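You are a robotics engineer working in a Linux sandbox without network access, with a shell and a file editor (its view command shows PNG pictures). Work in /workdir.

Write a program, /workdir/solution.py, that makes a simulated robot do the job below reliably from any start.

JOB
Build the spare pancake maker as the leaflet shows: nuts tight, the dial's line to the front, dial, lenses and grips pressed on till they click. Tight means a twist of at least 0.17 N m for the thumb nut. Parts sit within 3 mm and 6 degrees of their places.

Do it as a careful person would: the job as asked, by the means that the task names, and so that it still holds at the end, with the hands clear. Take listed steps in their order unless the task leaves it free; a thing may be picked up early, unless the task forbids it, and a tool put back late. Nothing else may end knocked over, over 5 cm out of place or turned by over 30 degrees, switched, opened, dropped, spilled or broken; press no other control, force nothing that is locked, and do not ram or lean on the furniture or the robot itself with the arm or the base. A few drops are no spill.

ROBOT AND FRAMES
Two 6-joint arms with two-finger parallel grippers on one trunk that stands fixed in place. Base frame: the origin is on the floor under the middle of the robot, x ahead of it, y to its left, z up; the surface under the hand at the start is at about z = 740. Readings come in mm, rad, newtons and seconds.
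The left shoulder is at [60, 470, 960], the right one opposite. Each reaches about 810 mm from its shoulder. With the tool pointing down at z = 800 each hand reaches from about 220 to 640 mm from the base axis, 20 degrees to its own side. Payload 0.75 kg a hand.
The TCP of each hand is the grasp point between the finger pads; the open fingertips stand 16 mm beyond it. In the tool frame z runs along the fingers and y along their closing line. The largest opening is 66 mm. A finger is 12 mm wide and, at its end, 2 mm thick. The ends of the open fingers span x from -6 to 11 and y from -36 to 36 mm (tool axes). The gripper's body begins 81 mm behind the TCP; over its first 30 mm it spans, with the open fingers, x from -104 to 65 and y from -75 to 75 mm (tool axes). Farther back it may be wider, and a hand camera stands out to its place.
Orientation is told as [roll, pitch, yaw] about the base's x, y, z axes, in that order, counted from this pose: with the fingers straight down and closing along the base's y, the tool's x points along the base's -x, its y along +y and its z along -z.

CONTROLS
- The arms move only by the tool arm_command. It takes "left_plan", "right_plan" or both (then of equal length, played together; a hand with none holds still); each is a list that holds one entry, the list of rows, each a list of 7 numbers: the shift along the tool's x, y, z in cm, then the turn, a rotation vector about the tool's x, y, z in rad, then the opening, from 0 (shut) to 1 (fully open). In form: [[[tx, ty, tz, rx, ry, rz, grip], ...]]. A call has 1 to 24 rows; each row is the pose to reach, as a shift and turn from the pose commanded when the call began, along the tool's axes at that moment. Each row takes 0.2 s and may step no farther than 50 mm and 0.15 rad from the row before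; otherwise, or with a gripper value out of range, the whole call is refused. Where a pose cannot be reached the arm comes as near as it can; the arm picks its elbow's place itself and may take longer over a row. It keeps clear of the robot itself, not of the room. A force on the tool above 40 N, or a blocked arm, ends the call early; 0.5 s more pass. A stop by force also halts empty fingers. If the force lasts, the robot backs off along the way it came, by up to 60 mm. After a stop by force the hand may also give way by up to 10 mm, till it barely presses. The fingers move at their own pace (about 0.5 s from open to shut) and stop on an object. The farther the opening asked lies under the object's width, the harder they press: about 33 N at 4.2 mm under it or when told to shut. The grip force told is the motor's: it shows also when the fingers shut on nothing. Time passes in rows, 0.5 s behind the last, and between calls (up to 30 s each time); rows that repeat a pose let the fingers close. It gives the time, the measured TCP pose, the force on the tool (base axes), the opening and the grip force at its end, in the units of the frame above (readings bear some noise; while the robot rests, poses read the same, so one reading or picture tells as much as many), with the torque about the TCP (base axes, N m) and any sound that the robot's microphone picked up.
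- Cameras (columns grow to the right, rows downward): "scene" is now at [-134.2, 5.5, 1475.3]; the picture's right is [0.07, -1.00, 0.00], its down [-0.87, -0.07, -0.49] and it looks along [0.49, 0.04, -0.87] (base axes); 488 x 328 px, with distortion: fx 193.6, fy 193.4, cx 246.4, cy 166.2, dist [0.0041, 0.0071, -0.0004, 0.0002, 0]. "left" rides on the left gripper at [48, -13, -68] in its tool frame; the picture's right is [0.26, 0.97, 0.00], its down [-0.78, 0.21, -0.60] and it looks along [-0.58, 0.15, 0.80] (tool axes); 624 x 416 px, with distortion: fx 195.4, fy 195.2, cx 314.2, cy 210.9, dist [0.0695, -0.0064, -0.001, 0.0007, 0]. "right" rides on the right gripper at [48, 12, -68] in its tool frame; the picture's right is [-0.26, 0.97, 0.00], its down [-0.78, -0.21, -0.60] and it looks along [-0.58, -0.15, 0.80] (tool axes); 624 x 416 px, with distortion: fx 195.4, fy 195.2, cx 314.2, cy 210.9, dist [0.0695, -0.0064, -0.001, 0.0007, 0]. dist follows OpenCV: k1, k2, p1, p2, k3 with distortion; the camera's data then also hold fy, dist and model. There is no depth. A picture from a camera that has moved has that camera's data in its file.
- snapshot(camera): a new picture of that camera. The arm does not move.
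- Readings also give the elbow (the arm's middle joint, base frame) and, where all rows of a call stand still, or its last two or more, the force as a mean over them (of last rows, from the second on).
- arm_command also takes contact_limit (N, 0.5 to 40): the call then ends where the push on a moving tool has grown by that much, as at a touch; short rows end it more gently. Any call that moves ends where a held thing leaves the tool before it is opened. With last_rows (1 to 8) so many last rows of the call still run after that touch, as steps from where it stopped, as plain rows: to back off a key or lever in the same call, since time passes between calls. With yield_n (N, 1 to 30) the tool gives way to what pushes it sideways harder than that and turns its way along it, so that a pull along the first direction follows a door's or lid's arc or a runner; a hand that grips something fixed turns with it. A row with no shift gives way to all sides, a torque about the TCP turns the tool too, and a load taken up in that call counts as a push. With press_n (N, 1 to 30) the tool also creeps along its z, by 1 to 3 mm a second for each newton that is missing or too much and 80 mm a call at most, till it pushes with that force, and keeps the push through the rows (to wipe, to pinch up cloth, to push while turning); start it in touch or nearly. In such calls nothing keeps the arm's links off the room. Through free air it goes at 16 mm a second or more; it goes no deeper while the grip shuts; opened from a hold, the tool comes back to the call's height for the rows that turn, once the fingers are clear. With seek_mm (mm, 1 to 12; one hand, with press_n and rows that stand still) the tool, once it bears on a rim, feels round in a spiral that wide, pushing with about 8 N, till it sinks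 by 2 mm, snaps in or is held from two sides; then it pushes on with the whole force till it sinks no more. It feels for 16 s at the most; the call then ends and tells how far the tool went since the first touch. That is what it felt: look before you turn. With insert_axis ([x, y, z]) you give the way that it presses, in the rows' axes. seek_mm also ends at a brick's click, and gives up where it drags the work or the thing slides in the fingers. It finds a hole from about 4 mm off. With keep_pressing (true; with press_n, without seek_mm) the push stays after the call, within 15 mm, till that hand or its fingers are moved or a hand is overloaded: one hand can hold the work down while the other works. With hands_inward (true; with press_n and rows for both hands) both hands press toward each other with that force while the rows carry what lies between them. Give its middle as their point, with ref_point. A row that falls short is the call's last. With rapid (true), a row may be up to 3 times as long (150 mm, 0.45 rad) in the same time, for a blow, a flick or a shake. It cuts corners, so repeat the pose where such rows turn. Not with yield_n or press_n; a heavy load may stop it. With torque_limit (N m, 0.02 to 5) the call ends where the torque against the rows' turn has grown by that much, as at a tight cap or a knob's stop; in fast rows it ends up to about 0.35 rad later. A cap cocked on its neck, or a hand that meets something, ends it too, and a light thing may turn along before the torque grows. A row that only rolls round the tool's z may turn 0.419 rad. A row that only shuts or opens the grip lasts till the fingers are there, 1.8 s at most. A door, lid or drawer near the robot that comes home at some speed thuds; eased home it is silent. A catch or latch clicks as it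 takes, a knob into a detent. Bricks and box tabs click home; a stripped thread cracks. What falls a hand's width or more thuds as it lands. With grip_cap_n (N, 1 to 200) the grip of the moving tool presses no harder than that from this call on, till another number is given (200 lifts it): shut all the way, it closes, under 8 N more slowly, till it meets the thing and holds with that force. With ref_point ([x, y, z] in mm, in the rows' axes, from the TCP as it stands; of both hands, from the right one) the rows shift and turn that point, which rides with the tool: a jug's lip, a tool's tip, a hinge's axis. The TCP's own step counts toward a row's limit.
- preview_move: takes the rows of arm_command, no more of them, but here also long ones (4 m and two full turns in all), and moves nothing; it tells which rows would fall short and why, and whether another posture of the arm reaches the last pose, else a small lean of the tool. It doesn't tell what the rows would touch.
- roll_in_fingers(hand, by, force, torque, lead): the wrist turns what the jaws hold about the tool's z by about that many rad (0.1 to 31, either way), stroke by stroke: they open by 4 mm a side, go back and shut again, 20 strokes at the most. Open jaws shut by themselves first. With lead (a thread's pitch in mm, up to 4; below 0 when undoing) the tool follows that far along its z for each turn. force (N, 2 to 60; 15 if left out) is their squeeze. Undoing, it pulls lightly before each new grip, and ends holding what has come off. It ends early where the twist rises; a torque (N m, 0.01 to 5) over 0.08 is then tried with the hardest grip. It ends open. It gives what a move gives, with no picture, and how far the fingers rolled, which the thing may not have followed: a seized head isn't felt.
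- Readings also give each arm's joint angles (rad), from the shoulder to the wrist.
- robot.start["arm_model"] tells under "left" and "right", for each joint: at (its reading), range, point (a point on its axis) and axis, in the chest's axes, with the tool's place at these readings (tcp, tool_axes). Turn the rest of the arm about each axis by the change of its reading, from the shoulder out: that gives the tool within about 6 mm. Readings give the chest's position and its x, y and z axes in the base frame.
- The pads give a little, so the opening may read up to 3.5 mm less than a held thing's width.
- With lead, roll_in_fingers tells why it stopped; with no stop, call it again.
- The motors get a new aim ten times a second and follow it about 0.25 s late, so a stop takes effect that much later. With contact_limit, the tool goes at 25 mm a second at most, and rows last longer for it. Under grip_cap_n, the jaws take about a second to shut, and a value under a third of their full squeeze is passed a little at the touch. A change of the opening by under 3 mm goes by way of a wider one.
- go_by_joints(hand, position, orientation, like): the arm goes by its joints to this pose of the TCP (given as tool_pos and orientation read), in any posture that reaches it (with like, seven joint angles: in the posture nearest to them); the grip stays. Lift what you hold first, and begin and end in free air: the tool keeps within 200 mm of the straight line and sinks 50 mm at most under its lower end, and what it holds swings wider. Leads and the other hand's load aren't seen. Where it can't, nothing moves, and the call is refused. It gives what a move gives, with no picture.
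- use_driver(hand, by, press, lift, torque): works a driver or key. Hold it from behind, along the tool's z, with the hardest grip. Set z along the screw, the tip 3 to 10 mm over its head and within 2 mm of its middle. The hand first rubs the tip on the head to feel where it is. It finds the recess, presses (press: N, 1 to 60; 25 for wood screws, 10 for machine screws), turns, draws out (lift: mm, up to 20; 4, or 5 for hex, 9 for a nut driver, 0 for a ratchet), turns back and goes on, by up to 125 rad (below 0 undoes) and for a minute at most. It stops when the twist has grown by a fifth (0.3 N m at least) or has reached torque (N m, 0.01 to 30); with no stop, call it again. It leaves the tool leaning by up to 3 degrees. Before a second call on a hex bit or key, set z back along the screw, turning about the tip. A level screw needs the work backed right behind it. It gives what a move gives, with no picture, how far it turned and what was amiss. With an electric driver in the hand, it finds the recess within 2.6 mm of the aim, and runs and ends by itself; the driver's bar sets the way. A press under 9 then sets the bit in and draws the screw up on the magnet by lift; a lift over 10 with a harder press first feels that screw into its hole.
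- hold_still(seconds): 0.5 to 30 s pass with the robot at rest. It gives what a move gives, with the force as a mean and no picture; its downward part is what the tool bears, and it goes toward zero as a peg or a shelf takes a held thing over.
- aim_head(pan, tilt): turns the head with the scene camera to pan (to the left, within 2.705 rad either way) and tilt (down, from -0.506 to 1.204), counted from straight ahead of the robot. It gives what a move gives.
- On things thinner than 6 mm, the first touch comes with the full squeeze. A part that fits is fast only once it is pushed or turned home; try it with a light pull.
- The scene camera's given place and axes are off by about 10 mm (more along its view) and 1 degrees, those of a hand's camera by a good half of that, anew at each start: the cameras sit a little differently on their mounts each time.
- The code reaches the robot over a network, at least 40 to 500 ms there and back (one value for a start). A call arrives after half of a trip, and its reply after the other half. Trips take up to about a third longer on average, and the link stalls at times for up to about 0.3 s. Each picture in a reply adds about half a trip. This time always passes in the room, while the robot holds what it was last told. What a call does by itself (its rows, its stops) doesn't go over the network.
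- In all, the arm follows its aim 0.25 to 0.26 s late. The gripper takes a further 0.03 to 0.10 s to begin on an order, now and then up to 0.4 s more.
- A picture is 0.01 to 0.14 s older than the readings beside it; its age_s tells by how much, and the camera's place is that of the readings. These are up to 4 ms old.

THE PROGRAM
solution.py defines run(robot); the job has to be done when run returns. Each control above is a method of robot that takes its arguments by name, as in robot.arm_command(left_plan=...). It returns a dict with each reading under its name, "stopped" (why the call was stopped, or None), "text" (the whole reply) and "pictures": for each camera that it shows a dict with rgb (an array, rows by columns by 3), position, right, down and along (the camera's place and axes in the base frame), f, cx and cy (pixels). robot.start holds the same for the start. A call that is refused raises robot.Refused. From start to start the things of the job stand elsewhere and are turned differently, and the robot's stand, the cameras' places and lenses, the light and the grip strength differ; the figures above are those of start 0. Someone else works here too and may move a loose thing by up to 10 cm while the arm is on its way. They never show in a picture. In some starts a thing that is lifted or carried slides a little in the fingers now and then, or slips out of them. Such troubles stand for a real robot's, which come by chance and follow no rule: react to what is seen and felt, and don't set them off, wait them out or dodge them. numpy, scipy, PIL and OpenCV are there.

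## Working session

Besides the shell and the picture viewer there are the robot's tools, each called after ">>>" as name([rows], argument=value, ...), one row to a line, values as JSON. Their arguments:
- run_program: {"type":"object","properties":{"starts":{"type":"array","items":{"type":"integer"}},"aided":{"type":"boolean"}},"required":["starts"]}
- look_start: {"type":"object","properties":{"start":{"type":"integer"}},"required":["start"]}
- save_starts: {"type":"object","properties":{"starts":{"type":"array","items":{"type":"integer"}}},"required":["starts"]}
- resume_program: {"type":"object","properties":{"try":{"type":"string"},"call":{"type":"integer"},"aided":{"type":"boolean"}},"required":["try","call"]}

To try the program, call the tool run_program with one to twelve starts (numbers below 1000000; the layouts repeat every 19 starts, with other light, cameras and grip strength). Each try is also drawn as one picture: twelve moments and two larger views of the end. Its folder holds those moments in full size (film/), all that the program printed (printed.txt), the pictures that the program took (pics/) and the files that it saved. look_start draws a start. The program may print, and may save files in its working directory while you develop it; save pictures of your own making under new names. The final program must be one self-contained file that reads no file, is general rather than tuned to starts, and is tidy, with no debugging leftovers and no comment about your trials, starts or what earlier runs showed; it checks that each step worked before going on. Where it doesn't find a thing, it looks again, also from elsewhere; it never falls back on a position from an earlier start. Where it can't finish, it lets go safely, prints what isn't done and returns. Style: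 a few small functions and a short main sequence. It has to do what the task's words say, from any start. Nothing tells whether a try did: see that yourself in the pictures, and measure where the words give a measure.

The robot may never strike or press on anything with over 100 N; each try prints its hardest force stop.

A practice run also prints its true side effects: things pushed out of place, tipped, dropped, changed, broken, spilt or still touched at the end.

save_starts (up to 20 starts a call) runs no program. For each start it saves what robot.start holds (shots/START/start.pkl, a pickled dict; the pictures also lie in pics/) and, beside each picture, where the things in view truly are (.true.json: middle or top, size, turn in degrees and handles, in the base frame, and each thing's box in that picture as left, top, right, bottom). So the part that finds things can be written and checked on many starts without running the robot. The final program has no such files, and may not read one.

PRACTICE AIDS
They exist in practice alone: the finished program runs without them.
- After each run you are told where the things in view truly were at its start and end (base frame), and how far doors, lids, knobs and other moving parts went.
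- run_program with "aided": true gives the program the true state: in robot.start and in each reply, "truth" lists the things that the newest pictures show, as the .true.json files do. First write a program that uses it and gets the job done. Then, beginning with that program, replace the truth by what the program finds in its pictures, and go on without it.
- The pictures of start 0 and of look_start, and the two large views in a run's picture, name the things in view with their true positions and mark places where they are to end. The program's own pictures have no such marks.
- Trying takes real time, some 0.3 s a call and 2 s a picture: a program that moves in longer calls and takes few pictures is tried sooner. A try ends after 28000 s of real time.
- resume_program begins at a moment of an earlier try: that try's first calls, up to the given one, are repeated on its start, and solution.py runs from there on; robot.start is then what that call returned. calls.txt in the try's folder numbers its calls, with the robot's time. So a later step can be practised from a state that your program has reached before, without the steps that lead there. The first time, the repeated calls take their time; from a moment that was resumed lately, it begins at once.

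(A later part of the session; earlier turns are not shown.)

```bash
cd /workdir; cat src/k_moves.py x/lib.py
```

```text
# ---------------------------------------------------------------- taking, carrying and setting down

def lowest_point(holder, frame):
    """How low the fingers and what they hold would reach at a pose."""
    points = [carry(inverse(holder.frame()) @ hand.frame(), hand_points(FULL_OPENING)) for hand in holder.hands]
    if holder.held:
        points.append(carry(holder.held.place.value, relief(holder.held.kind)[::7] * (1, 1, 0)))
    return carry(frame, np.vstack(points))[:, 2].min()


def make_room(bench, holder, tool):
    for other in bench.hands:
        same_side = other.frame()[1, 3] * tool[1, 3] > 0
        if other not in holder.hands and other.grip and abs(other.frame()[1, 3]) < 380 + 0.5 * abs(tool[1, 3]) * same_side:
            park(other)


def travel(bench, holder, tool):
    """Goes up, across over all the parts, and down to the pose."""
    make_room(bench, holder, tool)
    cruise = max([part.frame()[2, 3] + height_of(part.kind) for part in bench.parts if part is not holder.held] + [TABLE]) + 18
    way = [shifted(frame, UP * max(cruise - lowest_point(holder, frame), 0)) for frame in holder.way_to(tool)]
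    if not all(hand.aim_known for hand in holder.hands):
        holder.rise(way[0][2, 3] - holder.frame()[2, 3])
    pace = 0.4 if len(holder.hands) == 2 else 0.7 if holder.held else 1.0
    holder.move((holder.straight(holder.frame(), way[0]), pace / 2), ([holder.posture(frame) for frame in way[1:]], pace),
                (holder.straight(way[-1], tool), pace / 2))


def parking(hand):
    return hand_pose(hand.side, SHOULDERS[hand.side] + (300, 0, -20), 0)


def park(hand):
    """Takes the hand out of the other one's way."""
    hand.rise(max(TABLE + 130 - hand.frame()[2, 3], 0), 0.6)
    hand.move(([hand.posture(parking(hand))], 1.0))


def reach_round(bench, plan):
    """Brings the open fingers round a part, looking twice on the way down."""
    hand, part, hold = plan.hand, plan.part, HOLDS[plan.part.kind]
    planned, clear = part.frame(), min(height_of(part.kind) - hold.height, 16) + 6

    def over(height):
        return shifted(part.frame() @ plan.grasp, UP * height)
    hand.grip = min((hold.width + 16) / FULL_OPENING, 1.0)
    travel(bench, hand, over(clear + 40))
    hand.look()
    if part.carrier:
        bench.track(hand, part.carrier)
    bench.track(hand, part)
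    if not part.carrier and part.kind != "housing":
        orient(bench, Sight(hand), part)
    if norm(step_between(planned, part.frame()) * (1, 1, 1, 0, 0, 40)) > 15:
        raise Trouble(f"the {part.kind} has been moved")
    hand.settle(over(clear + 6), within=2.0)
    hand.look()
    bench.track(hand, part)
    hand.settle(over(clear + 4), within=2.5)
    hand.move((hand.straight(hand.frame(), over(0)), 0.25))
    hand.settle(over(0), within=1.0)


def grasp(bench, plan):
    """Closes the hand on a part. A small one is drawn to the middle between the fingers."""
    hand, part = plan.hand, plan.part
    reach_round(bench, plan)
    hand.shut()
    if not -4 < hand.opening - HOLDS[part.kind].width < 2:
        raise Trouble(f"the fingers missed the {part.kind}")
    bench.belief.blur(part.place, (0.5, 0.5, 0, 0, 0, 0.01))
    if part.kind not in FOOTPRINTS:
        aside = carry(inverse(hand.frame()) @ part.frame() @ plan.grasp, PINCH)[1]
        part.place.value = part.place.value @ inverse(part.frame()) @ shifted(part.frame(), -aside * hand.frame()[:3, 1])


def pick(bench, *plans):
    """Lifts a part with one hand or with both, and sees how it sits in the fingers."""
    part = plans[0].part
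    for plan in plans:
        grasp(bench, plan)
    bench.leave_rest(part)
    part.home = part.frame()
    holder = plans[0].hand if len(plans) == 1 else Pair([plan.hand for plan in plans])
    bench.hand_over(part, holder, part.frame(), (0.6, 0.6, 0.5, 0.008, 0.008, 0.025 if len(plans) == 1 else 0.005))
    holder.held = part
    for hand in holder.hands:
        hand.weight, hand.weight_at = HOLDS[part.kind].weight / len(plans), PINCH
    holder.rise(30, 0.25)
    holder.look()
    bench.loosen(part, 0.5)
    bench.track(holder, part)
    return holder


def let_go(holder, width):
    holder.held = None
    for hand in holder.hands:
        hand.weight = 0.0
    holder.relax()
    holder.set_opening(width + 8)
    holder.rise(40)


def holding(hand, frame):
    """The tool pose that brings the held part to a pose, and the point of the tool that the part stands on."""
    return frame @ inverse(hand.held.place.value), hand.held.place.value[:3, 3]


def put_down(bench, holder, goal):
    """Stands the held part on a flat place."""
    part = holder.held
    travel(bench, holder, holding(holder, shifted(goal, UP * 25))[0])
    holder.look()
    bench.loosen(part, 1)
    with contextlib.suppress(Trouble):
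        bench.track(holder, part)
    holder.settle(*holding(holder, shifted(goal, UP * 4)), within=3)
    holder.tap(*holding(holder, goal), 3)
    frame = upright(*part.frame()[:2, 3], goal[2, 3], yaw_of(part.frame()))
    bench.hand_over(part, under(bench, part), frame, (1, 1, 0.2, 0.002, 0.002, 0.04))
    let_go(holder, HOLDS[part.kind].width)
    holder.look()
    bench.track(holder, part)


def relay(bench, plan):
    if plan.cost > 4 * HARD:
        raise Trouble(f"the {plan.part.kind} is out of reach")
    pick(bench, plan)
    put_down(bench, plan.hand, plan.goal)


def drag(bench, plan):
    """Slides a big part over the table along the plan's way."""
    hand, part = plan.hand, plan.part
    grasp(bench, plan)
    with contextlib.suppress(Halt):
        for frame in [*plan.goal[1:], plan.goal[-1]]:
            hand.bias_doubt += 0.01 ** 2
            hand.move((hand.straight(hand.frame(), frame @ plan.grasp), 0.15))
    frame = hand.frame() @ inverse(plan.grasp)
    bench.hand_over(part, None, upright(*frame[:2, 3], TABLE, yaw_of(frame)), (1.5, 1.5, 0.2, 0.001, 0.001, 0))
    bench.belief.blur(part.place, (0, 0, 0, 0, 0, 0.1), axes=adjoint(pose(carry(plan.grasp, PINCH))))
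    hand.bias[:] = 0
    let_go(hand, HOLDS[part.kind].width)
    hand.look()
    bench.track(hand, part)


# ---------------------------------------------------------------- fitting a part

NUDGES = [(0, 0), (0, 0), (1.1, 0), (-1.1, 0), (0, 1.1), (0, -1.1), (2, 0), (-2, 0), (1.2, 1.4), (-1.2, -1.4),
          (1.2, -1.4), (-1.2, 1.4)]


def seat_frame(bench, step, seat):
    """Where a seat is now; it goes with the part that it is on."""
    base = bench.named(step.base)
    return base.frame() @ (inverse(base.step.seat) @ seat if base.step else seat)


def check_view(bench, holder, step, slide):
    """Looks at the housing and the held part."""
    holder.look()
    bench.loosen(bench.named("housing"), 0.3)
    bench.track(holder, bench.named("housing"))
    if step.base in ("cover", "thermostat"):
        bench.see(holder.hands[0], bench.named(step.base), 2, 25)
    if holder.held:
        bench.loosen(holder.held, slide)
        bench.track(holder, holder.held)


def lower(bench, hand, step, seat):
    """Lowers the held part through its gates. Where it catches, it is lifted and tried a little to one side."""
    def at(height, nudge=(0, 0)):
        ahead = unit(hand.hands[0].camera()[:3, 2] * (1, 1, 0))
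        return holding(hand, shifted(seat_frame(bench, step, seat), UP * height + nudge[0] * ahead
                                     + nudge[1] * np.cross(UP, ahead)))

    def height():
        return -hand.miss(*at(0))[2]

    def passes(gate, nudge, depth):
        hand.tap(*at(gate, nudge), depth)
        return height() < gate - 2.4
    travel(bench, hand, at(step.gates[0] + 25)[0])
    check_view(bench, hand, step, 1)
    for gate in step.gates:
        for nudge in NUDGES:
            hand.settle(*at(gate + 3), within=1.0)
            check_view(bench, hand, step, 0.3)
            hand.settle(*at(gate + 2.5, nudge), within=0.8, tries=2)
            if passes(gate, nudge, 4.5) or passes(gate, nudge, 8):
                break
        else:
            raise Trouble(f"the {step.kind} does not go in")
    while height() > 3:
        before = height()
        hand.move(([hand.toward(*at(max(before - 7, -1)))], 0.15), learn=False)
        if height() > before - 1.5:
            break
    return height


def press_home(hand, step):
    """Presses the held part onto its seat; one that clicks, ever harder till it does."""
    if len(hand.hands) == 2:
        return hand.tap(hand.frame(), PINCH, 3)
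    hand.weight, point = 0.0, hand.held.place.value[:3, 3]
    for force in (4, 8, 12, 17, 23) if step.finish == "click" else (3,):
        hand.press(force, point)
        if "snap" in hand.heard:
            return
    if step.finish == "click":
        raise Trouble(f"the {step.kind} did not click")


def sits(bench, holder, part):
    """Whether a part that was let go is seen in its seat; in doubt it is looked at again from higher up."""
    for again in (False, True):
        if again:
            holder.rise(30)
        check_view(bench, holder, part.step, 0)
        part.lost = not any([bench.see(hand, part, 4) for hand in holder.hands])
        miss = step_between(seat_frame(bench, part.step, part.step.seat), part.frame())
        if not part.lost and norm(miss[:2]) < 2.6 and abs(miss[2]) < 2.6 and norm(miss[3:]) < 0.1:
            return True
    return False


def fit_part(bench, plans, step):
    """Takes a part to its seat and checks that it is there. A click is proof of that."""
    holder, part, seat = pick(bench, *plans), plans[0].part, plans[0].goal
    holder.heard = ""
    lower(bench, holder, step, seat)
    press_home(holder, step)
    bench.hand_over(part, bench.named("housing"), part.frame() @ inverse(seat) @ step.seat, (0.8, 0.8, 1.0, 0.02, 0.02, 0.02))
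    part.step = step
    let_go(holder, HOLDS[part.kind].width)
    if not sits(bench, holder, part) and step.finish != "click":
        part.step = None
        raise Trouble(f"the {part.kind} does not sit right")
    part.lost = False


# ---------------------------------------------------------------- screwing a nut down

STROKE, LIGHT_GRIP, NEARLY_DOWN = 2.75, 14, 49.2
SEATED, TIGHT = 0.14, 0.26


def wind_back(bench, hand, nut):
    """Winds the open hand back and centres it on the nut. Returns the twist that the wrist's own friction takes."""
    hand.relax()
    hand.set_opening(42)
    hand.roll(-STROKE - hand.aim[5])
    idle = -hand.twist
    hand.look()
    bench.loosen(nut.carrier, 2)
    bench.belief.blur(nut.place, (0, 0, 1, 0, 0, 0))
    bench.track(hand, nut.carrier)
    bench.track(hand, nut)
    over = nut.frame()[:3, 3] + UP * (HOLDS["nut"].height + 1.5) + PINCH
    hand.settle(hand_pose(hand.side, over, yaw_of(hand.frame()) + math.pi))
    return idle


def meets_twist(hand, stride, twist):
    """One stroke with a light grip, in strides. Returns whether a rising twist ended it."""
    hand.shut(LIGHT_GRIP)
    try:
        while hand.aim[5] < STROKE - 0.1 and hand.twist < twist:
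            hand.roll(min(stride, STROKE - hand.aim[5]), min(1.7 * stride, 2.9), torque_limit=SEATED)
    except Halt:
        return True
    return hand.twist >= twist


def tighten(hand, twist):
    """Turns on in small steps with the full grip. Returns whether that twist was reached."""
    hand.shut()
    for _ in range(min(8, int((HIGHEST[5] - hand.aim[5]) / 0.04))):
        hand.roll(0.04)
        if hand.twist > twist:
            return True
    return False


def screw_down(bench, nut):
    """Turns a nut down its stud till it is tight."""
    plan = screw_plan(bench, nut)
    hand, idle = plan.hand, []
    reach_round(bench, plan)
    for _ in range(14):
        idle.append(wind_back(bench, hand, nut))
        if nut.place.value[2, 3] > NEARLY_DOWN:
            meets_twist(hand, 3, math.inf)
        elif meets_twist(hand, 0.92, np.mean(idle) + SEATED) and tighten(hand, np.mean(idle) + TIGHT):
            nut.tight = True
            break
    let_go(hand, HOLDS["nut"].width + 8)
    check_view(bench, hand, nut.step, 0)

import re, pickle, time, os, traceback, zlib
np.set_printoptions(suppress=True,linewidth=200,precision=1)
START=int(os.getcwd().split('start')[-1].split('_')[0]) if 'start' in os.getcwd() else 0
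NAMES={'pancake maker housing':('housing',(0,32)),'thermostat':('thermostat',(0,-3.5)),'heat fuse':('fuse',(0,0)),'control cover':('cover',(0,0)),'heat shield':('shield',(0,0)),'insulator':('insulator',(0,0)),'heating element':('element',(0,12.5)),'hot plate':('plate',(0,0)),'heat dial':('dial',(0,0)),'red lens':('red lens',(0,0)),'green lens':('green lens',(0,0)),'thumb nut':('nut',(0,0)),'handle grip':('grip',(0,0))}
def true_parts(truths):
    out=[]
    for t in truths or []:
        if t['name'] in NAMES:
            k,off=NAMES[t['name']]; F=upright(*t['centre'][:2],t['foot_top_z'][0],np.radians(t['yaw']))@upright(*off,0)
            if not any(k==a and norm(F[:3,3]-b[:3,3])<3 for a,b in out): out.append((k,F))
    return out
class Spy:
    def __init__(s,robot): s.r=robot; s.start=robot.start; s.Refused=robot.Refused; s.n=0; s.pics=0; s.truth=robot.start.get('truth'); s.t=0; s.log=[]; s.f=open('trace.txt','w'); s.g=open('log.pkl','wb'); s.t0=time.time()
    def say(s,*a): print(re.sub(' +',' ',' '.join(map(str,[f'[{s.n} p{s.pics} {s.t:.0f}s]',*a])).replace('np.float64','').replace('array','')),file=s.f,flush=True)
    def keep(s,**k): pickle.dump(k,s.g); s.g.flush()
    def __getattr__(s,name):
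        def call(**k):
            r=getattr(s.r,name)(**k); s.n+=1; s.t=r.get('t',s.t)
            if name=='snapshot': s.pics+=1; s.truth=r.get('truth'); s.pic=r['pictures'][k['camera']]
            odd=[l for l in r['text'].split('\n') if not l.startswith(('left_','right_','t:','chest','head','left joints','right joints'))]
            if odd and name!='snapshot': s.say('  <',name,odd,r['stopped'])
            return r
        return call
def rel_truth(spy,kind,near=None):
    T=true_parts(spy.truth); H=[F for k,F in T if k=='housing']
    tl=[t['tilt'] for t in spy.truth or [] if NAMES.get(t['name'],('',))[0]==kind]
    R=[((inverse(H[0])@F)[:3,3],round(math.degrees(yaw_of(inverse(H[0])@F))),t) for (k,F),t in zip([x for x in T if x[0]==kind],tl)] if H else []
    return min(R,key=lambda r:norm(r[0]-near)) if R and near is not None else R
def instrument(spy):
    global fit
    fit0=fit; last=[None]
    def fit2(view,solids,expected,spread,*a,**k):
        f=fit0(view,solids,expected,spread,*a,**k); last[0]=(expected,spread,f); return f
    fit=fit2
    see=Bench.see
    def see2(b,hand,part,*a,**k):
        others=[(o.kind,inverse(hand.camera())@o.frame()) for o in b.parts if o is not part and norm(o.frame()[:2,3]-part.frame()[:2,3])<200]
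        ok=see(b,hand,part,*a,**k); e,s,f=last[0]; d=step_between(e,f.frame)
        if b.table_edges is not None: spy.say('  see',part.kind,'ok' if ok else 'NO',f'q={f.quality:.2f} n={f.edges} chi={d@np.linalg.solve(s,d):.0f}',d[:3],np.degrees(d[3:]))
        spy.keep(tag='see',pic=hand.view.number,h=hand.side,kind=part.kind,frame=f.frame,pred=e,spread=s,q=f.quality,ok=ok,mount=hand.mount.value,opening=hand.opening,others=others,held=isinstance(part.carrier,Holder),cam=hand.camera(),on=type(part.carrier).__name__)
        return ok
    Bench.see=see2
    look=Hand.take_picture
    def look2(h):
        look(h); h.view.number=spy.pics; spy.keep(tag='pic',pic=spy.pics,h=h.side,data=dict(spy.pic,rgb=cv2.imencode('.png',spy.pic['rgb'])[1]),truth=spy.truth,joints=h.joints,opening=h.opening)
    Hand.take_picture=look2
    move=Holder.move
    def move2(a,*legs,**k):
        old=[(h.joints.copy(),h.bias.copy()) for h in a.hands]; move(a,*legs,**k)
        for h,(q,bias),goal in zip(a.hands,old,np.reshape(legs[-1][0],(-1,len(a.hands),6))[-1]):
            spy.keep(tag='move',h=h.side,q=q,goal=goal,after=h.joints.copy(),bias=bias,n=spy.n,learn=k.get('learn',True),held=a.held and a.held.kind,aim=h.aim,pair=len(a.hands)>1)
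    Holder.move=move2
    settle=Holder.settle
    def settle2(h,tool,point=PINCH,*r,**k):
        m=h.miss(tool,point); n0=spy.n; settle(h,tool,point,*r,**k); n=h.miss(tool,point); spy.say('    settle',spy.n-n0,m[:3],'->',n[:3],np.degrees(n[3:]),'bias',*[x.bias*1000 for x in h.hands])
    Holder.settle=settle2
    tap=Holder.tap
    def tap2(h,tool,point,depth):
        tap(h,tool,point,depth); spy.say('    TAP',h.miss(tool,point)[:3])
    Holder.tap=tap2
    press=Arm.press
    def press2(h,force,point):
        a=carry(h.frame(),point); press(h,force,point); spy.say('    press',force,carry(h.frame(),point)-a,'h',where(h),h.opening)
    Arm.press=press2
    def where(h):
        H=spy.bench.named('housing'); F=inverse(H.frame())@h.held.frame(); return F[:3,3],round(math.degrees(yaw_of(F)),1),round(math.degrees(tilt_of(F)),1)
    G=globals()
    def wrapf(name,after=None):
        f=G[name]
        def g(*a,**k):
            big=name in('fit_part','relay','drag')
            spy.say('==' if big else ' -',name,*[(x.part.kind,x.hand.side,round(float(x.cost),1),x.part.frame()[:3,3],'->',x.goal.reshape(-1,4,4)[-1][:3,3],'lean',round(math.degrees(tilt_of(x.grasp)))) for y in a for x in (y if isinstance(y,list) else [y]) if isinstance(x,Plan) and big]); r=f(*a,**k)
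            if after: after(*a)
            return r
        G[name]=g
    def fitted(b,plans,step):
        plan=plans[0]; p=plan.part.place.value; t=rel_truth(spy,plan.part.kind,step.seat[:3,3]); d=step_between(step.seat,p)
        spy.say('FINAL',step.kind,d[:3],np.degrees(d[3:]),'truth',t,f'wall {time.time()-spy.t0:.0f} cpu {time.process_time():.0f}')
    def viewed(b,h,step,*a):
        if h.held: w=where(h); spy.say('   at',*w,'truth',rel_truth(spy,step.kind,w[0]))
    def picked(b,*P):
        for p in P: spy.say('   in hand',step_between(inverse(p.grasp),inverse(p.hand.frame())@p.part.frame())*(1,1,1,57,57,57),p.hand.opening)
    wrapf('fit_part',fitted); wrapf('relay'); wrapf('drag',lambda b,p:spy.say('dragged',p.part.frame()[:3,3],math.degrees(yaw_of(p.part.frame())),p.goal[-1][:3,3],math.degrees(yaw_of(p.goal[0])),math.degrees(yaw_of(p.goal[-1]))))
    wrapf('grasp',lambda b,p:spy.say('   opening',p.hand.opening)); wrapf('pick',picked); wrapf('put_down'); wrapf('lower'); wrapf('let_go'); wrapf('check_view',viewed); wrapf('park')
    init=Bench.__init__
    def init2(b,robot): init(b,robot); spy.bench=b
    Bench.__init__=init2
    adv=advance
    def adv2(b,steps):
        save_state(spy,b); spy.say('#### CALL',spy.n,'step',LEAFLET.index(steps[0]),steps[0].kind); return adv(b,steps)
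    G['advance']=adv2
    suc=succeeds
    def suc2(action,b):
        def act(b):
            try: action(b)
            except (Trouble,b.robot.Refused) as t:
                spy.say('!!!! TROUBLE',t,[f.name for f in traceback.extract_tb(t.__traceback__) if not f.name.endswith('2') and f.name not in('g','act')]); spy.troubles.append(str(t))
                spy.say('    truth',[(x['name'],x['centre'],x['tilt']) for x in spy.truth or [] if x['tilt']>4])
                if len(spy.troubles)>MAXT or sum('not found' in x for x in spy.troubles)>0 and action is work: raise SystemError('too many troubles')
                raise
        return suc(act,b)
    G['succeeds']=suc2; spy.troubles=[]
    roll=Arm.roll
    def roll2(h,angle,*a,**k):
        try: roll(h,angle,*a,**k)
        finally: spy.say('    roll',f'{angle:.2f} q6={h.joints[5]:.2f} twist={h.twist:.2f} defl={(h.aim-h.joints)[5]*10.4:.2f}',h.opening,k)
    Arm.roll=roll2
    def nutsay(tag,b,nut):
        T=[F for k,F in true_parts(spy.truth) if k=='housing']
        spy.say(tag,nut.tight,rel_truth(spy,'nut',nut.step.seat[:3,3]),'est',nut.place.value[:3,3],'housing',T and (T[0][:3,3],round(math.degrees(yaw_of(T[0])))),round(math.degrees(yaw_of(nut.carrier.frame())),1))
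    wrapf('wind_back',lambda b,h,nut:nutsay('  NUT',b,nut)); wrapf('screw_down',lambda b,nut:nutsay('FINAL screw',b,nut)); wrapf('find_again',lambda b,s,H:spy.say('find_again',H.lost,H.frame()[:3,3]))
    ado=adopt
    def ado2(b,s,k,F,*c):
        n=len(b.parts); ado(b,s,k,F,*c)
        if len(b.parts)>n: spy.say('found',k,b.parts[n].frame()[:3,3],round(math.degrees(yaw_of(b.parts[n].frame()))))
    G['adopt']=ado2
def save_state(spy,b):
    if any(isinstance(p.carrier,Holder) for p in b.parts): return
    E=b.belief.estimates; ix=lambda e:[i for i,x in enumerate(E) if x is e][0]
    car=lambda c:None if c is None else ('h',b.hands.index(c)) if isinstance(c,Hand) else ('p',b.parts.index(c))
    H=[{k:(('E',ix(v)) if isinstance(v,Estimate) else v) for k,v in vars(h).items() if k not in('robot','belief','view','held','hands')} for h in b.hands]
    P=[(p.kind,ix(p.place),car(p.carrier),{k:(v if k!='step' or not v else LEAFLET.index(v)) for k,v in vars(p).items() if k not in('kind','place','carrier')}) for p in b.parts]
    pickle.dump(dict(cov=b.belief.covariance,E=[(e.value,e.slots) for e in E],H=H,P=P,edges=b.table_edges,n=spy.n,pics=spy.pics),open(f'ck{spy.n}.pkl','wb'))
def load_state(b,path):
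    S=pickle.load(open(path,'rb')); b.belief.covariance=S['cov']; E=b.belief.estimates=[Estimate(*e) for e in S['E']]; b.table_edges=S['edges']
    for h,d in zip(b.hands,S['H']):
        for k,v in d.items(): setattr(h,k,E[v[1]] if isinstance(v,tuple) and v[0]=='E' else v)
    b.parts=[Part(k,E[i]) for k,i,c,d in S['P']]
    for p,(k,i,c,d) in zip(b.parts,S['P']):
        p.carrier=None if c is None else b.hands[c[1]] if c[0]=='h' else b.parts[c[1]]; vars(p).update(d)
        if p.step is not None: p.step=LEAFLET[p.step]
        if d.get('seat') is not None: p.step=min([s for s in LEAFLET if s.kind==p.kind],key=lambda s:norm(s.seat[:3,3]-p.seat[:3,3]))
    return S
main=run
FIRST=0
MAXT=6
to_do0=to_do
def to_do(bench): return [s for s in to_do0(bench) if LEAFLET.index(s)>=FIRST]
def run(robot):
    spy=Spy(robot); instrument(spy); G=globals(); spy.keep(tag='start',start=read_first(RESUME[0]) if RESUME else robot.start)
    if RESUME:
        if 'pictures' not in robot.start or 'left' not in robot.start['pictures'] or 'right' not in robot.start['pictures']:
            spy.start=read_first(RESUME[0])
        def sv(b): S=load_state(b,f'/workdir/runs/{RESUME[0]}/ck{RESUME[1]}.pkl'); spy.n,spy.pics=S['n'],S['pics']
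        G['survey']=sv
    try: tweak(spy,G); main(spy)
    except Exception as e: spy.say(traceback.format_exc()); print('CRASH',repr(e)[:200])
    spy.say('END',f'wall {time.time()-spy.t0:.0f} cpu {time.process_time():.0f}')
def read_first(run): return pickle.load(open(f'/workdir/runs/{run}/log.pkl','rb'))['start']
RESUME=None
def tweak(spy,G): pass
```

```bash
cd /workdir; export OMP_NUM_THREADS=1; cat fin.py; python fin.py 024 | cut -c1-220
```

```text
import re,sys,glob,collections,numpy as np
exec(''.join(open(f).read() for f in sorted(glob.glob('/workdir/src/[a-i]_*.py'))))
R=collections.defaultdict(list)
for f in sorted(glob.glob(f'runs/{sys.argv[1]}_start*/trace.txt')):
    taps=0
    for l in open(f):
        if '== ' in l: taps=0
        taps+='TAP' in l
        m=re.search(r'FINAL (.*?) \[(.*?)\] \[(.*?)\] truth \(\(\[(.*?)\]\), (-?\d+), (\d+)',l)
        if m and m[1][:5]!='screw':
            p=np.array([float(x) for x in m[4].split(',')]); s=min((s for s in LEAFLET if s.kind==m[1]),key=lambda s:norm(s.seat[:2,3]-p[:2]))
            d=p-s.seat[:3,3]; sy=HOLDS[m[1]].symmetry; a=0 if sy>3 else wrap(int(m[5]),360/sy)
            R[m[1]].append(f"{norm(d[:2]):.1f}"+(f"z{d[2]:+.0f}" if abs(d[2])>.8 else '')+(f"a{a:+.0f}" if a else '')+(f"t{m[6]}" if int(m[6])>0 else '')+(f"({taps})" if taps>len(s.gates)*2 else ''))
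for k,v in R.items(): print(k,*v)
fuse 0.5 1.1 0.8 1.3a-1 1.1a+1(3) 2.2 0.9 0.3a-1 1.1 0.5
thermostat 0.5 1.8 0.8 0.8 1.0 2.2 1.4a+1 0.1 0.5 0.7a+1(16)
cover 0.4a+1 0.3 1.0a+1 1.3 0.7 1.2 0.6 1.1 1.0 0.4
green lens 0.7 0.8 1.3 1.8 1.7 0.9 1.0 0.4 0.9
red lens 0.5 0.9 0.8 2.3 1.7 1.5 1.9 1.3
dial 0.4a-1 0.7a-1 1.7a+1 2.0a-1 1.2 1.1a-4 0.7a+1 1.3(5)
shield 0.7 0.1 1.0 0.7 0.7 1.6 0.6 1.1
insulator 0.3 0.2 0.6 1.1 0.3(4) 0.7(4) 0.9 0.6 1.3 1.1 0.5 0.7 1.2 0.3 1.3 0.5 0.4 1.2 1.2 1.1 0.6 0.9(3) 0.1 0.4
element 0.8 0.9 0.6a+1 2.0 1.9a-1 3.1a-1 2.1a+21
plate 1.6 0.6 1.2 0.7 0.7 1.6(3)
nut 1.3 0.4 1.7(3) 1.2 0.4 1.6 0.7 0.7(4) 0.4 0.8
grip 0.5(9) 1.8 0.3 0.8 1.7(4) 1.7(3) 0.7 0.1 0.9(6)
```

```bash
cd /workdir; cat nut.sh; ./nut.sh 024 41 | cut -c1-200 | tail -40; cat mock.py | head -120
```

```text
#!/bin/bash
# nut.sh RUN START : compact screw trace
python - "$1" "$2" <<'P'
import re,sys
out=''
for l in open(f'runs/{sys.argv[1]}_start{sys.argv[2]}/trace.txt'):
    m=re.search(r'roll (\S+) q6=(\S+) twist=(\S+) defl=(\S+) (\S+)',l)
    if m:
        if float(m[1])>0: out+=f" {m[2]}:{m[3]}"+(f"/{m[4]}" if float(m[1])<.1 else '')
        continue
    m=re.search(r'(NUT|FINAL screw) (\w+) (.*) est (.*) housing (.*)',l)
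    if m:
        n=re.findall(r'-?\d+\.?\d*',m[3]); h=re.findall(r'-?\d+\.?\d*',m[5]); e=re.findall(r'-?\d+\.?\d*',m[4])
        out+=f"\n{l.split(']')[0].split()[0][1:]} {m[1][:1]}{m[2][:1]} z{n[2] if n else '?'}/{e[2]} a{n[3] if n else '?'} H{h[0]},{h[1]},{h[3] if len(h)>3 else ''}|"
    if out and 'left the tool' in l and '<' in l: out+=' LEFT'
    if out and 'torque grew' in l: out+=' TQ'
    if out and 'TROUBLE' in l: out+=' !!'+l.split('TROUBLE')[1][:30]
    if 'crack' in l: out+=' CRACK'
print(out)
P

663 NF z53./53. a67 H341.4,89.4,-163| 0.25:0.13 2.75:0.07
673 NF z52./52.3 a121 H339.4,91.7,-161| 0.25:0.13 2.74:0.14
684 NF z51./51.6 a165 H338.9,92.9,-160| 0.27:0.14 2.74:0.06
695 NF z50./52.2 a-150 H337.5,95.1,-159| 0.24:0.14 2.74:0.10
705 NF z50./51.3 a-108 H336.,96.3,-158| 0.26:0.04 2.74:0.14
715 NF z49./49.8 a-64 H335.,97.8,-156| 0.26:0.07 2.74:0.09
726 NF z48./49.2 a-20 H333.5,99.,-155| -1.83:0.08 -0.91:0.14 0.01:0.07 0.93:0.14 1.85:0.18 2.74:0.13
742 NF z47./48.3 a24 H332.,100.2,-154| TQ -2.16:-0.15 -2.16:0.33/0.34 -2.12:0.33/0.40 -2.07:0.34/0.27
753 FT z47./48.2 a-4 H332.,100.2,-154|
790 NF z53./53.1 a-24 H331.,100.2,-154| 0.25:0.16 2.74:0.08
801 NF z53./53.1 a24 H331.,100.2,-154| 0.25:0.07 2.74:0.07
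812 NF z53./52.7 a85 H331.,100.2,-154| 0.26:0.16 2.74:0.14
822 NF z52./51.8 a130 H327.5,97.,-155| 0.26:0.11 2.74:0.14
833 NF z51./51. a176 H325.,93.8,-156| 0.26:0.06 2.74:0.18
846 NF z50./49.9 a-137 H322.5,91.5,-157| 0.26:0.07 2.74:0.15
857 NF z49./49.7 a-91 H318.,87.3,-158| 0.26:0.17 2.74:0.07
869 NF z49./49.1 a-45 H316.5,86.1,-159| -1.82:0.09 -0.90:0.11 0.01:0.19 0.94:0.11 1.86:0.16 2.75:0.09
885 NF z48./48.4 a0 H313.5,84.1,-159| -1.82:0.16 -0.90:0.13 0.02:0.14 0.94:0.06 1.86:0.10 2.74:0.13
898 NF z47./47.5 a69 H311.9,80.9,-160| -1.84:0.17 -0.92:0.25 LEFT -0.87:0.01/0.00 !! an arm halted: stopped in row
921 NF z47./46.2 a67 H310.5,70.5,-157| TQ -2.28:-0.14 -2.26:0.28/0.25 -2.22:0.32/0.23 -2.17:0.34/0.20 -2.14:0.48/0.25
933 FT z47./46.4 a60 H310.5,70.5,-157|
"""Offline fake robot. usage: python mock.py START [FIRST=n] [event ...]; events: move:kind:nth_picture_near  slip:kind[:mm of travel]  slide:kind"""
import sys,os,pickle,json,glob,subprocess
N=int(sys.argv[1]); ARGS=sys.argv[2:]
sys.path.insert(0,'/workdir'); from tools import load,truth
START0,TRUTH=load(N),truth(N)
d=f'/workdir/mock/m_start{N}_{"_".join(ARGS).replace(":","-").replace(" ","")}'; os.makedirs(d,exist_ok=True); os.chdir(d)
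exec(compile(''.join(open(f).read() for f in sorted(glob.glob('/workdir/src/[a-y]_*.py'))+['/workdir/x/lib.py']),'sol','exec'))
EDGE=[235,205,240,238,245,255,258,250,235,278,205,275,245,243,250,280,295,298,205]
rng=np.random.default_rng(N)
class Thing:
    def __init__(s,kind,F): s.kind,s.F,s.on,s.by,s.step,s.tw=kind,F,None,[],None,0
    def frame(s): return s.on.frame()@s.F if s.on else s.F
class Fake:
    class Refused(Exception): pass
    def __init__(s):
        s.things=[Thing(k,F) for k,F in true_parts(TRUTH)]
        s.things.append(Thing('rest',shifted(s.get('element').F,-20*UP)))
        s.edge=ConvexHull(np.vstack([[(x,y) for x in (EDGE[N%19],800) for y in (-620,660)]]+[carry(t.F,relief(t.kind))[:,:2] for t in s.things])).equations
        for k in missing(type('B',(),{'parts':[type('P',(),{'kind':t.kind,'lost':False}) for t in s.things]})).elements(): s.things.append(Thing(k,s.free(upright(380,-250),100,13)))
        s.q={h:np.delete(START0[h+'_joint angles'],2)*MIRROR[h] for h in SHOULDERS}; s.cmd={h:tool_pose(h,q) for h,q in s.q.items()}
        s.off={h:rng.normal(0,0.025,6) for h in s.q}; s.open={h:65.9 for h in s.q}; s.hold={h:None for h in s.q}; s.twist={h:0 for h in s.q}; s.t=0; s.heard=''
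        s.told={h:inverse(s.cmd[h])@View(START0['pictures'][h]).told for h in s.q}; s.mount={h:nudged(m,rng.normal(0,1,6)*(2,2,3,.004,.004,.004)) for h,m in s.told.items()}
        s.start=START0; s.rays={}; s.events=[a.split(':') for a in ARGS if ':' in a]
    def get(s,k): return next(t for t in s.things if t.kind==k)
    def free(s,F,r,size,me=None):
        P=cKDTree(np.vstack([carry(t.frame(),relief(t.kind))[:,:2] for t in s.things if t is not me and t.on is None]))
        for k in range(3000):
            G=shifted(F,(*polar(rng.uniform(.4,1)*r,rng.uniform(0,360)),0))@upright(0,0,0,rng.uniform(-.4,.4))
            pts=carry(G,relief(me.kind)[::5])[:,:2] if me else G[None,:2,3]
            if P.query(pts)[0].min()>size+12-k/200 and (pts@s.edge[:,:2].T+s.edge[:,2]).max()<0: return G
        return F
    def tool(s,h): return tool_pose(h,s.q[h]+s.off[h])
    def reply(s,stopped=None):
        r={'stopped':stopped,'t':s.t,'text':'heard: '+s.heard if s.heard else ''}; s.heard=''
        for h,q in s.q.items():
            T=tool_pose(h,q); r.update({h+'_tool_pos':T[:3,3].round(1).tolist(),h+'_orientation':Rotation.from_matrix(T[:3,:3]@DOWN).as_euler('xyz').tolist(),h+'_opening':s.open[h],h+'_joint angles':np.insert(q*MIRROR[h],2,0).tolist(),h+'_wrist_torque':[0,0,s.twist[h]]})
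        return r
    def floor(s,t,F):
        H=s.get('housing').frame(); L=inverse(H)@F; steps=[x for x in LEAFLET if x.kind==t.kind and norm(x.seat[:2,3]-L[:2,3])<12]
        if steps:
            x=steps[0]; ok=norm(x.seat[:2,3]-L[:2,3])<1.5 or L[2,3]<x.seat[2,3]+x.gates[-1]-1
            return TABLE+x.seat[2,3]+(0 if ok else x.gates[-1]),x if ok else None
        if s.get('plate').step and norm(L[:2,3])<90: return TABLE+47,None
        if t.kind=='element' and norm(s.get('rest').F[:2,3]-F[:2,3])<25: return TABLE+20,None
        return TABLE,None
    def release(s,h):
        t,_=s.hold[h]; s.hold[h]=None; t.by.remove(h)
        if t.by or t.step: return
        z,x=s.floor(t,t.F); H=s.get('housing'); t.F=upright(*t.F[:2,3],z,yaw_of(t.F))
        if x: t.step=x; t.F[:2,3]=carry(H.F,x.seat[:3,3])[:2]
        if t is not H and (x or z>TABLE+30): t.on,t.F=H,inverse(H.F)@t.F
    def event(s,name,kind):
        for e in s.events:
            if e[:2]==[name,kind]: return e
    def go(s,h,T,grip):
        q=joint_angles(h,T)
        if norm(step_between(T,tool_pose(h,q))[:3])>2: return 'out of reach'
        q0=s.q[h]; s.q[h]=q-own_sag(q); dq=s.q[h][5]-q0[5]; s.twist[h]=0.06*np.sign(dq) if abs(dq)>1e-3 else s.twist[h]
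        if s.hold[h]:
            t,rel=s.hold[h]
            if t.kind=='nut' and t.step:
                z=t.F[2,3]-dq/6.283; t.F=upright(*t.F[:2,3],z,yaw_of(t.F)-dq); t.tw=max(47-z,0)*6.283*0.8; s.twist[h]+=t.tw
            elif t.kind=='housing' or t.kind=='plate' and len(t.by)==1:
                F=s.tool(h)@rel; t.F=upright(*F[:2,3],TABLE,yaw_of(F))
            else:
                F=s.tool(h)@rel; z,x=s.floor(t,F)
                if F[2,3]<z:
                    if x and x.finish=='click' and z-F[2,3]>3 and not t.tw: s.heard,t.tw='snap',1
                    s.q[h][1]+=(z-F[2,3])/jacobian(h,s.q[h],rel[:3,3])[2,1]; F=s.tool(h)@rel
                t.way+=norm(F[:3,3]-t.F[:3,3])/len(t.by); t.F=F; e=s.event('slip',t.kind)
                if e and t.way>float((e+[20])[2]): s.events.remove(e); s.release(h); s.open[h]=0; return 'the held thing left the tool'
                e=s.event('slide',t.kind)
                if e and t.way>float((e+[20])[2]): s.events.remove(e); s.hold[h]=(t,pose((2,0,3),about_y(0.08))@rel)
            if grip>0: s.release(h)
        if not s.hold[h]:
            was,s.open[h]=s.open[h],min(grip*66,65.9); P=carry(s.tool(h),PINCH)
            for t in s.things if grip==0 and was>0 else ():
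                if t.kind in HOLDS and (not t.step or t.kind=='nut') and norm(carry(t.frame(),[(x,y,HOLDS[t.kind].height) for x,y,_ in HOLDS[t.kind].spots])-P).min()<5:
                    if not t.step: t.F,t.on=t.frame(),None
                    s.hold[h]=(t,inverse(s.tool(h))@t.frame()); t.by.append(h); t.way=0; s.open[h]=HOLDS[t.kind].width-1; break
    def arm_command(s,left_plan=None,right_plan=None,grip_cap_n=None,torque_limit=None):
        P={h:p[0] for h,p in (('left',left_plan),('right',right_plan)) if p}; base=dict(s.cmd); n=len(next(iter(P.values()))); assert 0<n<=24 and all(len(p)==n for p in P.values()); tw0=dict(s.twist)
        noise={h:rng.normal(0,1,6)*(.4,.4,.1,0,0,0)*(np.abs(np.array(p)[:,:5]).max()>1e-6) for h,p in P.items()}
        for k in range(n):
            s.t+=0.2
            for h,p in P.items():
                T=nudged(base[h],np.array(p[k][:6])*(10,10,10,1,1,1)); st=step_between(s.cmd[h],T)
                if norm(st[:3])>50 or norm(st[3:])>(0.419 if np.abs(st[:5]).max()<1e-6 else 0.15): raise s.Refused(f'step {st}')
                s.cmd[h]=T; stop=s.go(h,nudged(T,noise[h]),p[k][6])
                if torque_limit and s.twist[h]-max(tw0[h],0.06)>torque_limit: stop='torque'
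                if stop:
                    for g in P: s.cmd[g]=tool_pose(g,s.q[g])
                    return s.reply(stop)
        s.t+=0.7
        for h in P:
            for t in s.things:
                e=s.event('move',t.kind)
                if e and not t.by and not t.step and 'trace' and sum(x.step is not None for x in s.things)>=int((e+[0])[2]) and norm(s.tool(h)[:3,3]-t.frame()[:3,3])<(120 if t.kind not in FOOTPRINTS else 190):
                    s.events.remove(e); t.F=s.free(t.F,100,0,t); print('moved',t.kind,t.F[:3,3])
        return s.reply()
    def go_by_joints(s,hand,position,orientation,like):
        s.cmd[hand]=pose(position,Rotation.from_euler('xyz',orientation).as_matrix()@DOWN); s.go(hand,s.cmd[hand],0 if s.hold[hand] else s.open[hand]/66); s.t+=1; return s.reply()
    def snapshot(s,camera):
        h=camera; pic=dict(START0['pictures'][h]); V=View(pic)
        if h not in s.rays: s.rays[h]=V.rays(np.stack(np.meshgrid(np.arange(624),np.arange(416)),-1))
        C=s.tool(h)@s.mount[h]; R=s.rays[h]@C[:3,:3].T; eye=C[:3,3]; depth=np.where(R[...,2]<-.01,(TABLE-eye[2])/np.minimum(R[...,2],-.01),1e5)
        P=eye+R*depth[...,None]; im=np.where(((P[...,:2]@s.edge[:,:2].T+s.edge[:,2]).max(-1)<0)[...,None],np.array(BLUE,float),(110.,100,95))
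        for solids,F in [(MODELS[t.kind],t.frame()) for t in s.things]+[([Blade(BLACK,on_finger(WEDGE,k,s.open[h]),((0,1),(1,2),(2,3),(0,3))) for k in SIDES],s.tool(h))]:
            for so in solids:
                pts=carry(inverse(C)@F,so.edges(carry(inverse(F),eye))[:,:3]); px=V.project(pts[pts[:,2]>5])
                if not len(px): continue
                (x0,y0),(x1,y1)=np.clip(px.min(0)-3,0,700).astype(int),np.clip(px.max(0)+4,0,700).astype(int); r=R[y0:y1,x0:x1]
                if not r.size: continue
                e,top=so.enter(carry(inverse(F),eye),r.reshape(-1,3)@F[:3,:3]); e,top=e.reshape(r.shape[:2]),top.reshape(r.shape[:2]); m=e<depth[y0:y1,x0:x1]
                depth[y0:y1,x0:x1][m]=e[m]; im[y0:y1,x0:x1][m]=np.where(top[m],1,.6)[:,None]*np.nan_to_num(so.colour,nan=170+10*(solids.index(so)%3))
        T=tool_pose(h,s.q[h])@s.told[h]; pic.update(rgb=np.clip(cv2.GaussianBlur(im,(0,0),.7)+rng.normal(0,1.5,im.shape),0,255).astype(np.uint8),position=T[:3,3],right=T[:3,0],down=T[:3,1],along=T[:3,2])
        inv={v[0]:(k,v[1]) for k,v in NAMES.items()}
        tr=[dict(name=inv[t.kind][0],centre=carry(t.frame(),(*-np.array(inv[t.kind][1]),0)).tolist(),foot_top_z=[t.frame()[2,3]],yaw=math.degrees(yaw_of(t.frame())),tilt=round(math.degrees(tilt_of(t.frame())))) for t in s.things if t.kind in inv]
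        return dict(pictures={h:pic},text='',stopped=None,truth=tr)
for a in ARGS:
```

```bash
cd /workdir; grep -H "FINAL element" runs/024_*/trace.txt runs/02[0-3]_*/trace.txt runs/019_*/trace.txt | cut -c1-200; f=$(grep -l "FINAL element" runs/024_*/trace.txt); for s in 52 49; do awk '/== fit_part.*element/,/FINAL element/' runs/024_start$s/trace.txt | grep -v "^.*  <" | cut -c1-170 | tail -22; echo; done
```

```text
runs/024_start39/trace.txt:[535 p124 1102s] FINAL element [ 1.3 0.4 -0.4] [-0. 0.7 -0.5] truth (([ 0.7, -0.3, 31. ]), 0, 0) wall 1827 cpu 114
runs/024_start41/trace.txt:[527 p115 1120s] FINAL element [ 0.6 0.1 -0.4] [-0.2 0.7 0.1] truth (([ 0.5, -0.8, 31. ]), 0, 0) wall 1861 cpu 81
runs/024_start46/trace.txt:[520 p128 943s] FINAL element [ 0.5 -0.7 0.1] [-0.2 -0.1 0. ] truth (([ 0.1, -0.6, 31. ]), 1, 0) wall 1472 cpu 79
runs/024_start47/trace.txt:[418 p102 763s] FINAL element [-1.7 -0.2 -2.6] [-0.5 1.4 0. ] truth (([-1.7, -1. , 31. ]), 0, 0) wall 1294 cpu 63
runs/024_start49/trace.txt:[501 p130 958s] FINAL element [ 1.1 2.2 -0.1] [-0.4 0.2 -1. ] truth (([ 0.7, 1.8, 31. ]), -1, 0) wall 1474 cpu 90
runs/024_start53/trace.txt:[419 p98 842s] FINAL element [ 1.7 -1. -0.2] [-0.1 0.6 -0.8] truth (([ 2.6, -1.6, 31. ]), -1, 0) wall 1369 cpu 69
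runs/024_start54/trace.txt:[545 p133 1104s] FINAL element [-1.3 0. -2.6] [-0.7 1. -0.4] truth (([-1.3, -1.6, 31. ]), 21, 0) wall 1719 cpu 78
runs/019_start0/trace.txt:[234 p56 414s] FINAL element [-1.2 -1.7  0.9] [-0.5 -0.3  1. ] truth (array([-1.4, -2.5, 31. ]), 1, 0) wall 690 cpu 34
runs/019_start10/trace.txt:[307 p71 650s] FINAL element [-0.9  0.4  0.7] [-0.1 -0.1 -0.5] truth (array([-1.6,  0.5, 31. ]), 1, 0) wall 1012 cpu 36

[484 p126 928s] opening 7.6
[486 p127 930s] see element ok q=0.77 n=115 chi=7 [0.8 1.9 0. ] [ 0.2 0.1 -1.2]
[486 p127 930s] in hand [ 0.8 1.8 -0.5 0.4 -0.1 -1.1] 7.6
[486 p127 930s] - lower
[488 p127 940s] - check_view
[489 p128 940s] see housing ok q=0.85 n=246 chi=1 [ 0.1 -0.3 -0.8] [ 0.1 -0.1 -0. ]
[489 p128 940s] see element ok q=0.76 n=114 chi=0 [-0.1 0.2 -0.2] [-0.2 0. 0.2]
[489 p128 940s] at [ 1.4 -2.3 65.4] 0.1 0.5 truth (([ 0.7, -3.2, 65. ]), 0, 0)
[491 p128 944s] settle 2 [ -2.6 0.4 -22.8] -> [-0.5 -0.5 0.2] [-0.2 -0.2 -0.1] bias [ 0.1 3.3 -6.1 0.2 -1.5 1.6]
[491 p128 944s] - check_view
[492 p129 944s] see housing ok q=0.85 n=168 chi=0 [-0. 0. 0.] [ 0.1 0. -0. ]
[492 p129 944s] see element NO q=0.62 n=122 chi=34 [ 0.1 0.1 -1.5] [ 2.3 -0.1 0.2]
[492 p129 944s] see element ok q=0.64 n=119 chi=1 [ 0.2 -0.1 -1.4] [ 2.7 -0.1 0.3]
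[492 p129 944s] at [ 0.9 -0.2 40.8] 0.4 2.9 truth (([ 0.2, -1.1, 41. ]), 0, 1)
[494 p129 948s] settle 2 [-0.7 -0.6 1.3] -> [-1. 1.2 0.6] [0.1 0.3 0. ] bias [ 0.8 -0.8 -2.1 1.6 0.1 2.6]
[495 p129 950s] TAP [ 1.3 -1.1 3.4]
[497 p129 953s] press 3 [ 0.7 1.5 -1.6] h (([ 1.8, 1.4, 29.1]), -0.4, 0.7) 7.6
[497 p129 953s] - let_go
[500 p129 958s] - check_view
[501 p130 958s] see housing ok q=0.85 n=337 chi=0 [ 0.3 -0.2 -0.4] [-0. -0. 0.]
[501 p130 958s] see element ok q=0.73 n=232 chi=5 [-0.6 0.9 1.4] [-0.7 0.8 -0.6]
[501 p130 958s] FINAL element [ 1.1 2.2 -0.1] [-0.4 0.2 -1. ] truth (([ 0.7, 1.8, 31. ]), -1, 0) wall 1474 cpu 90
```

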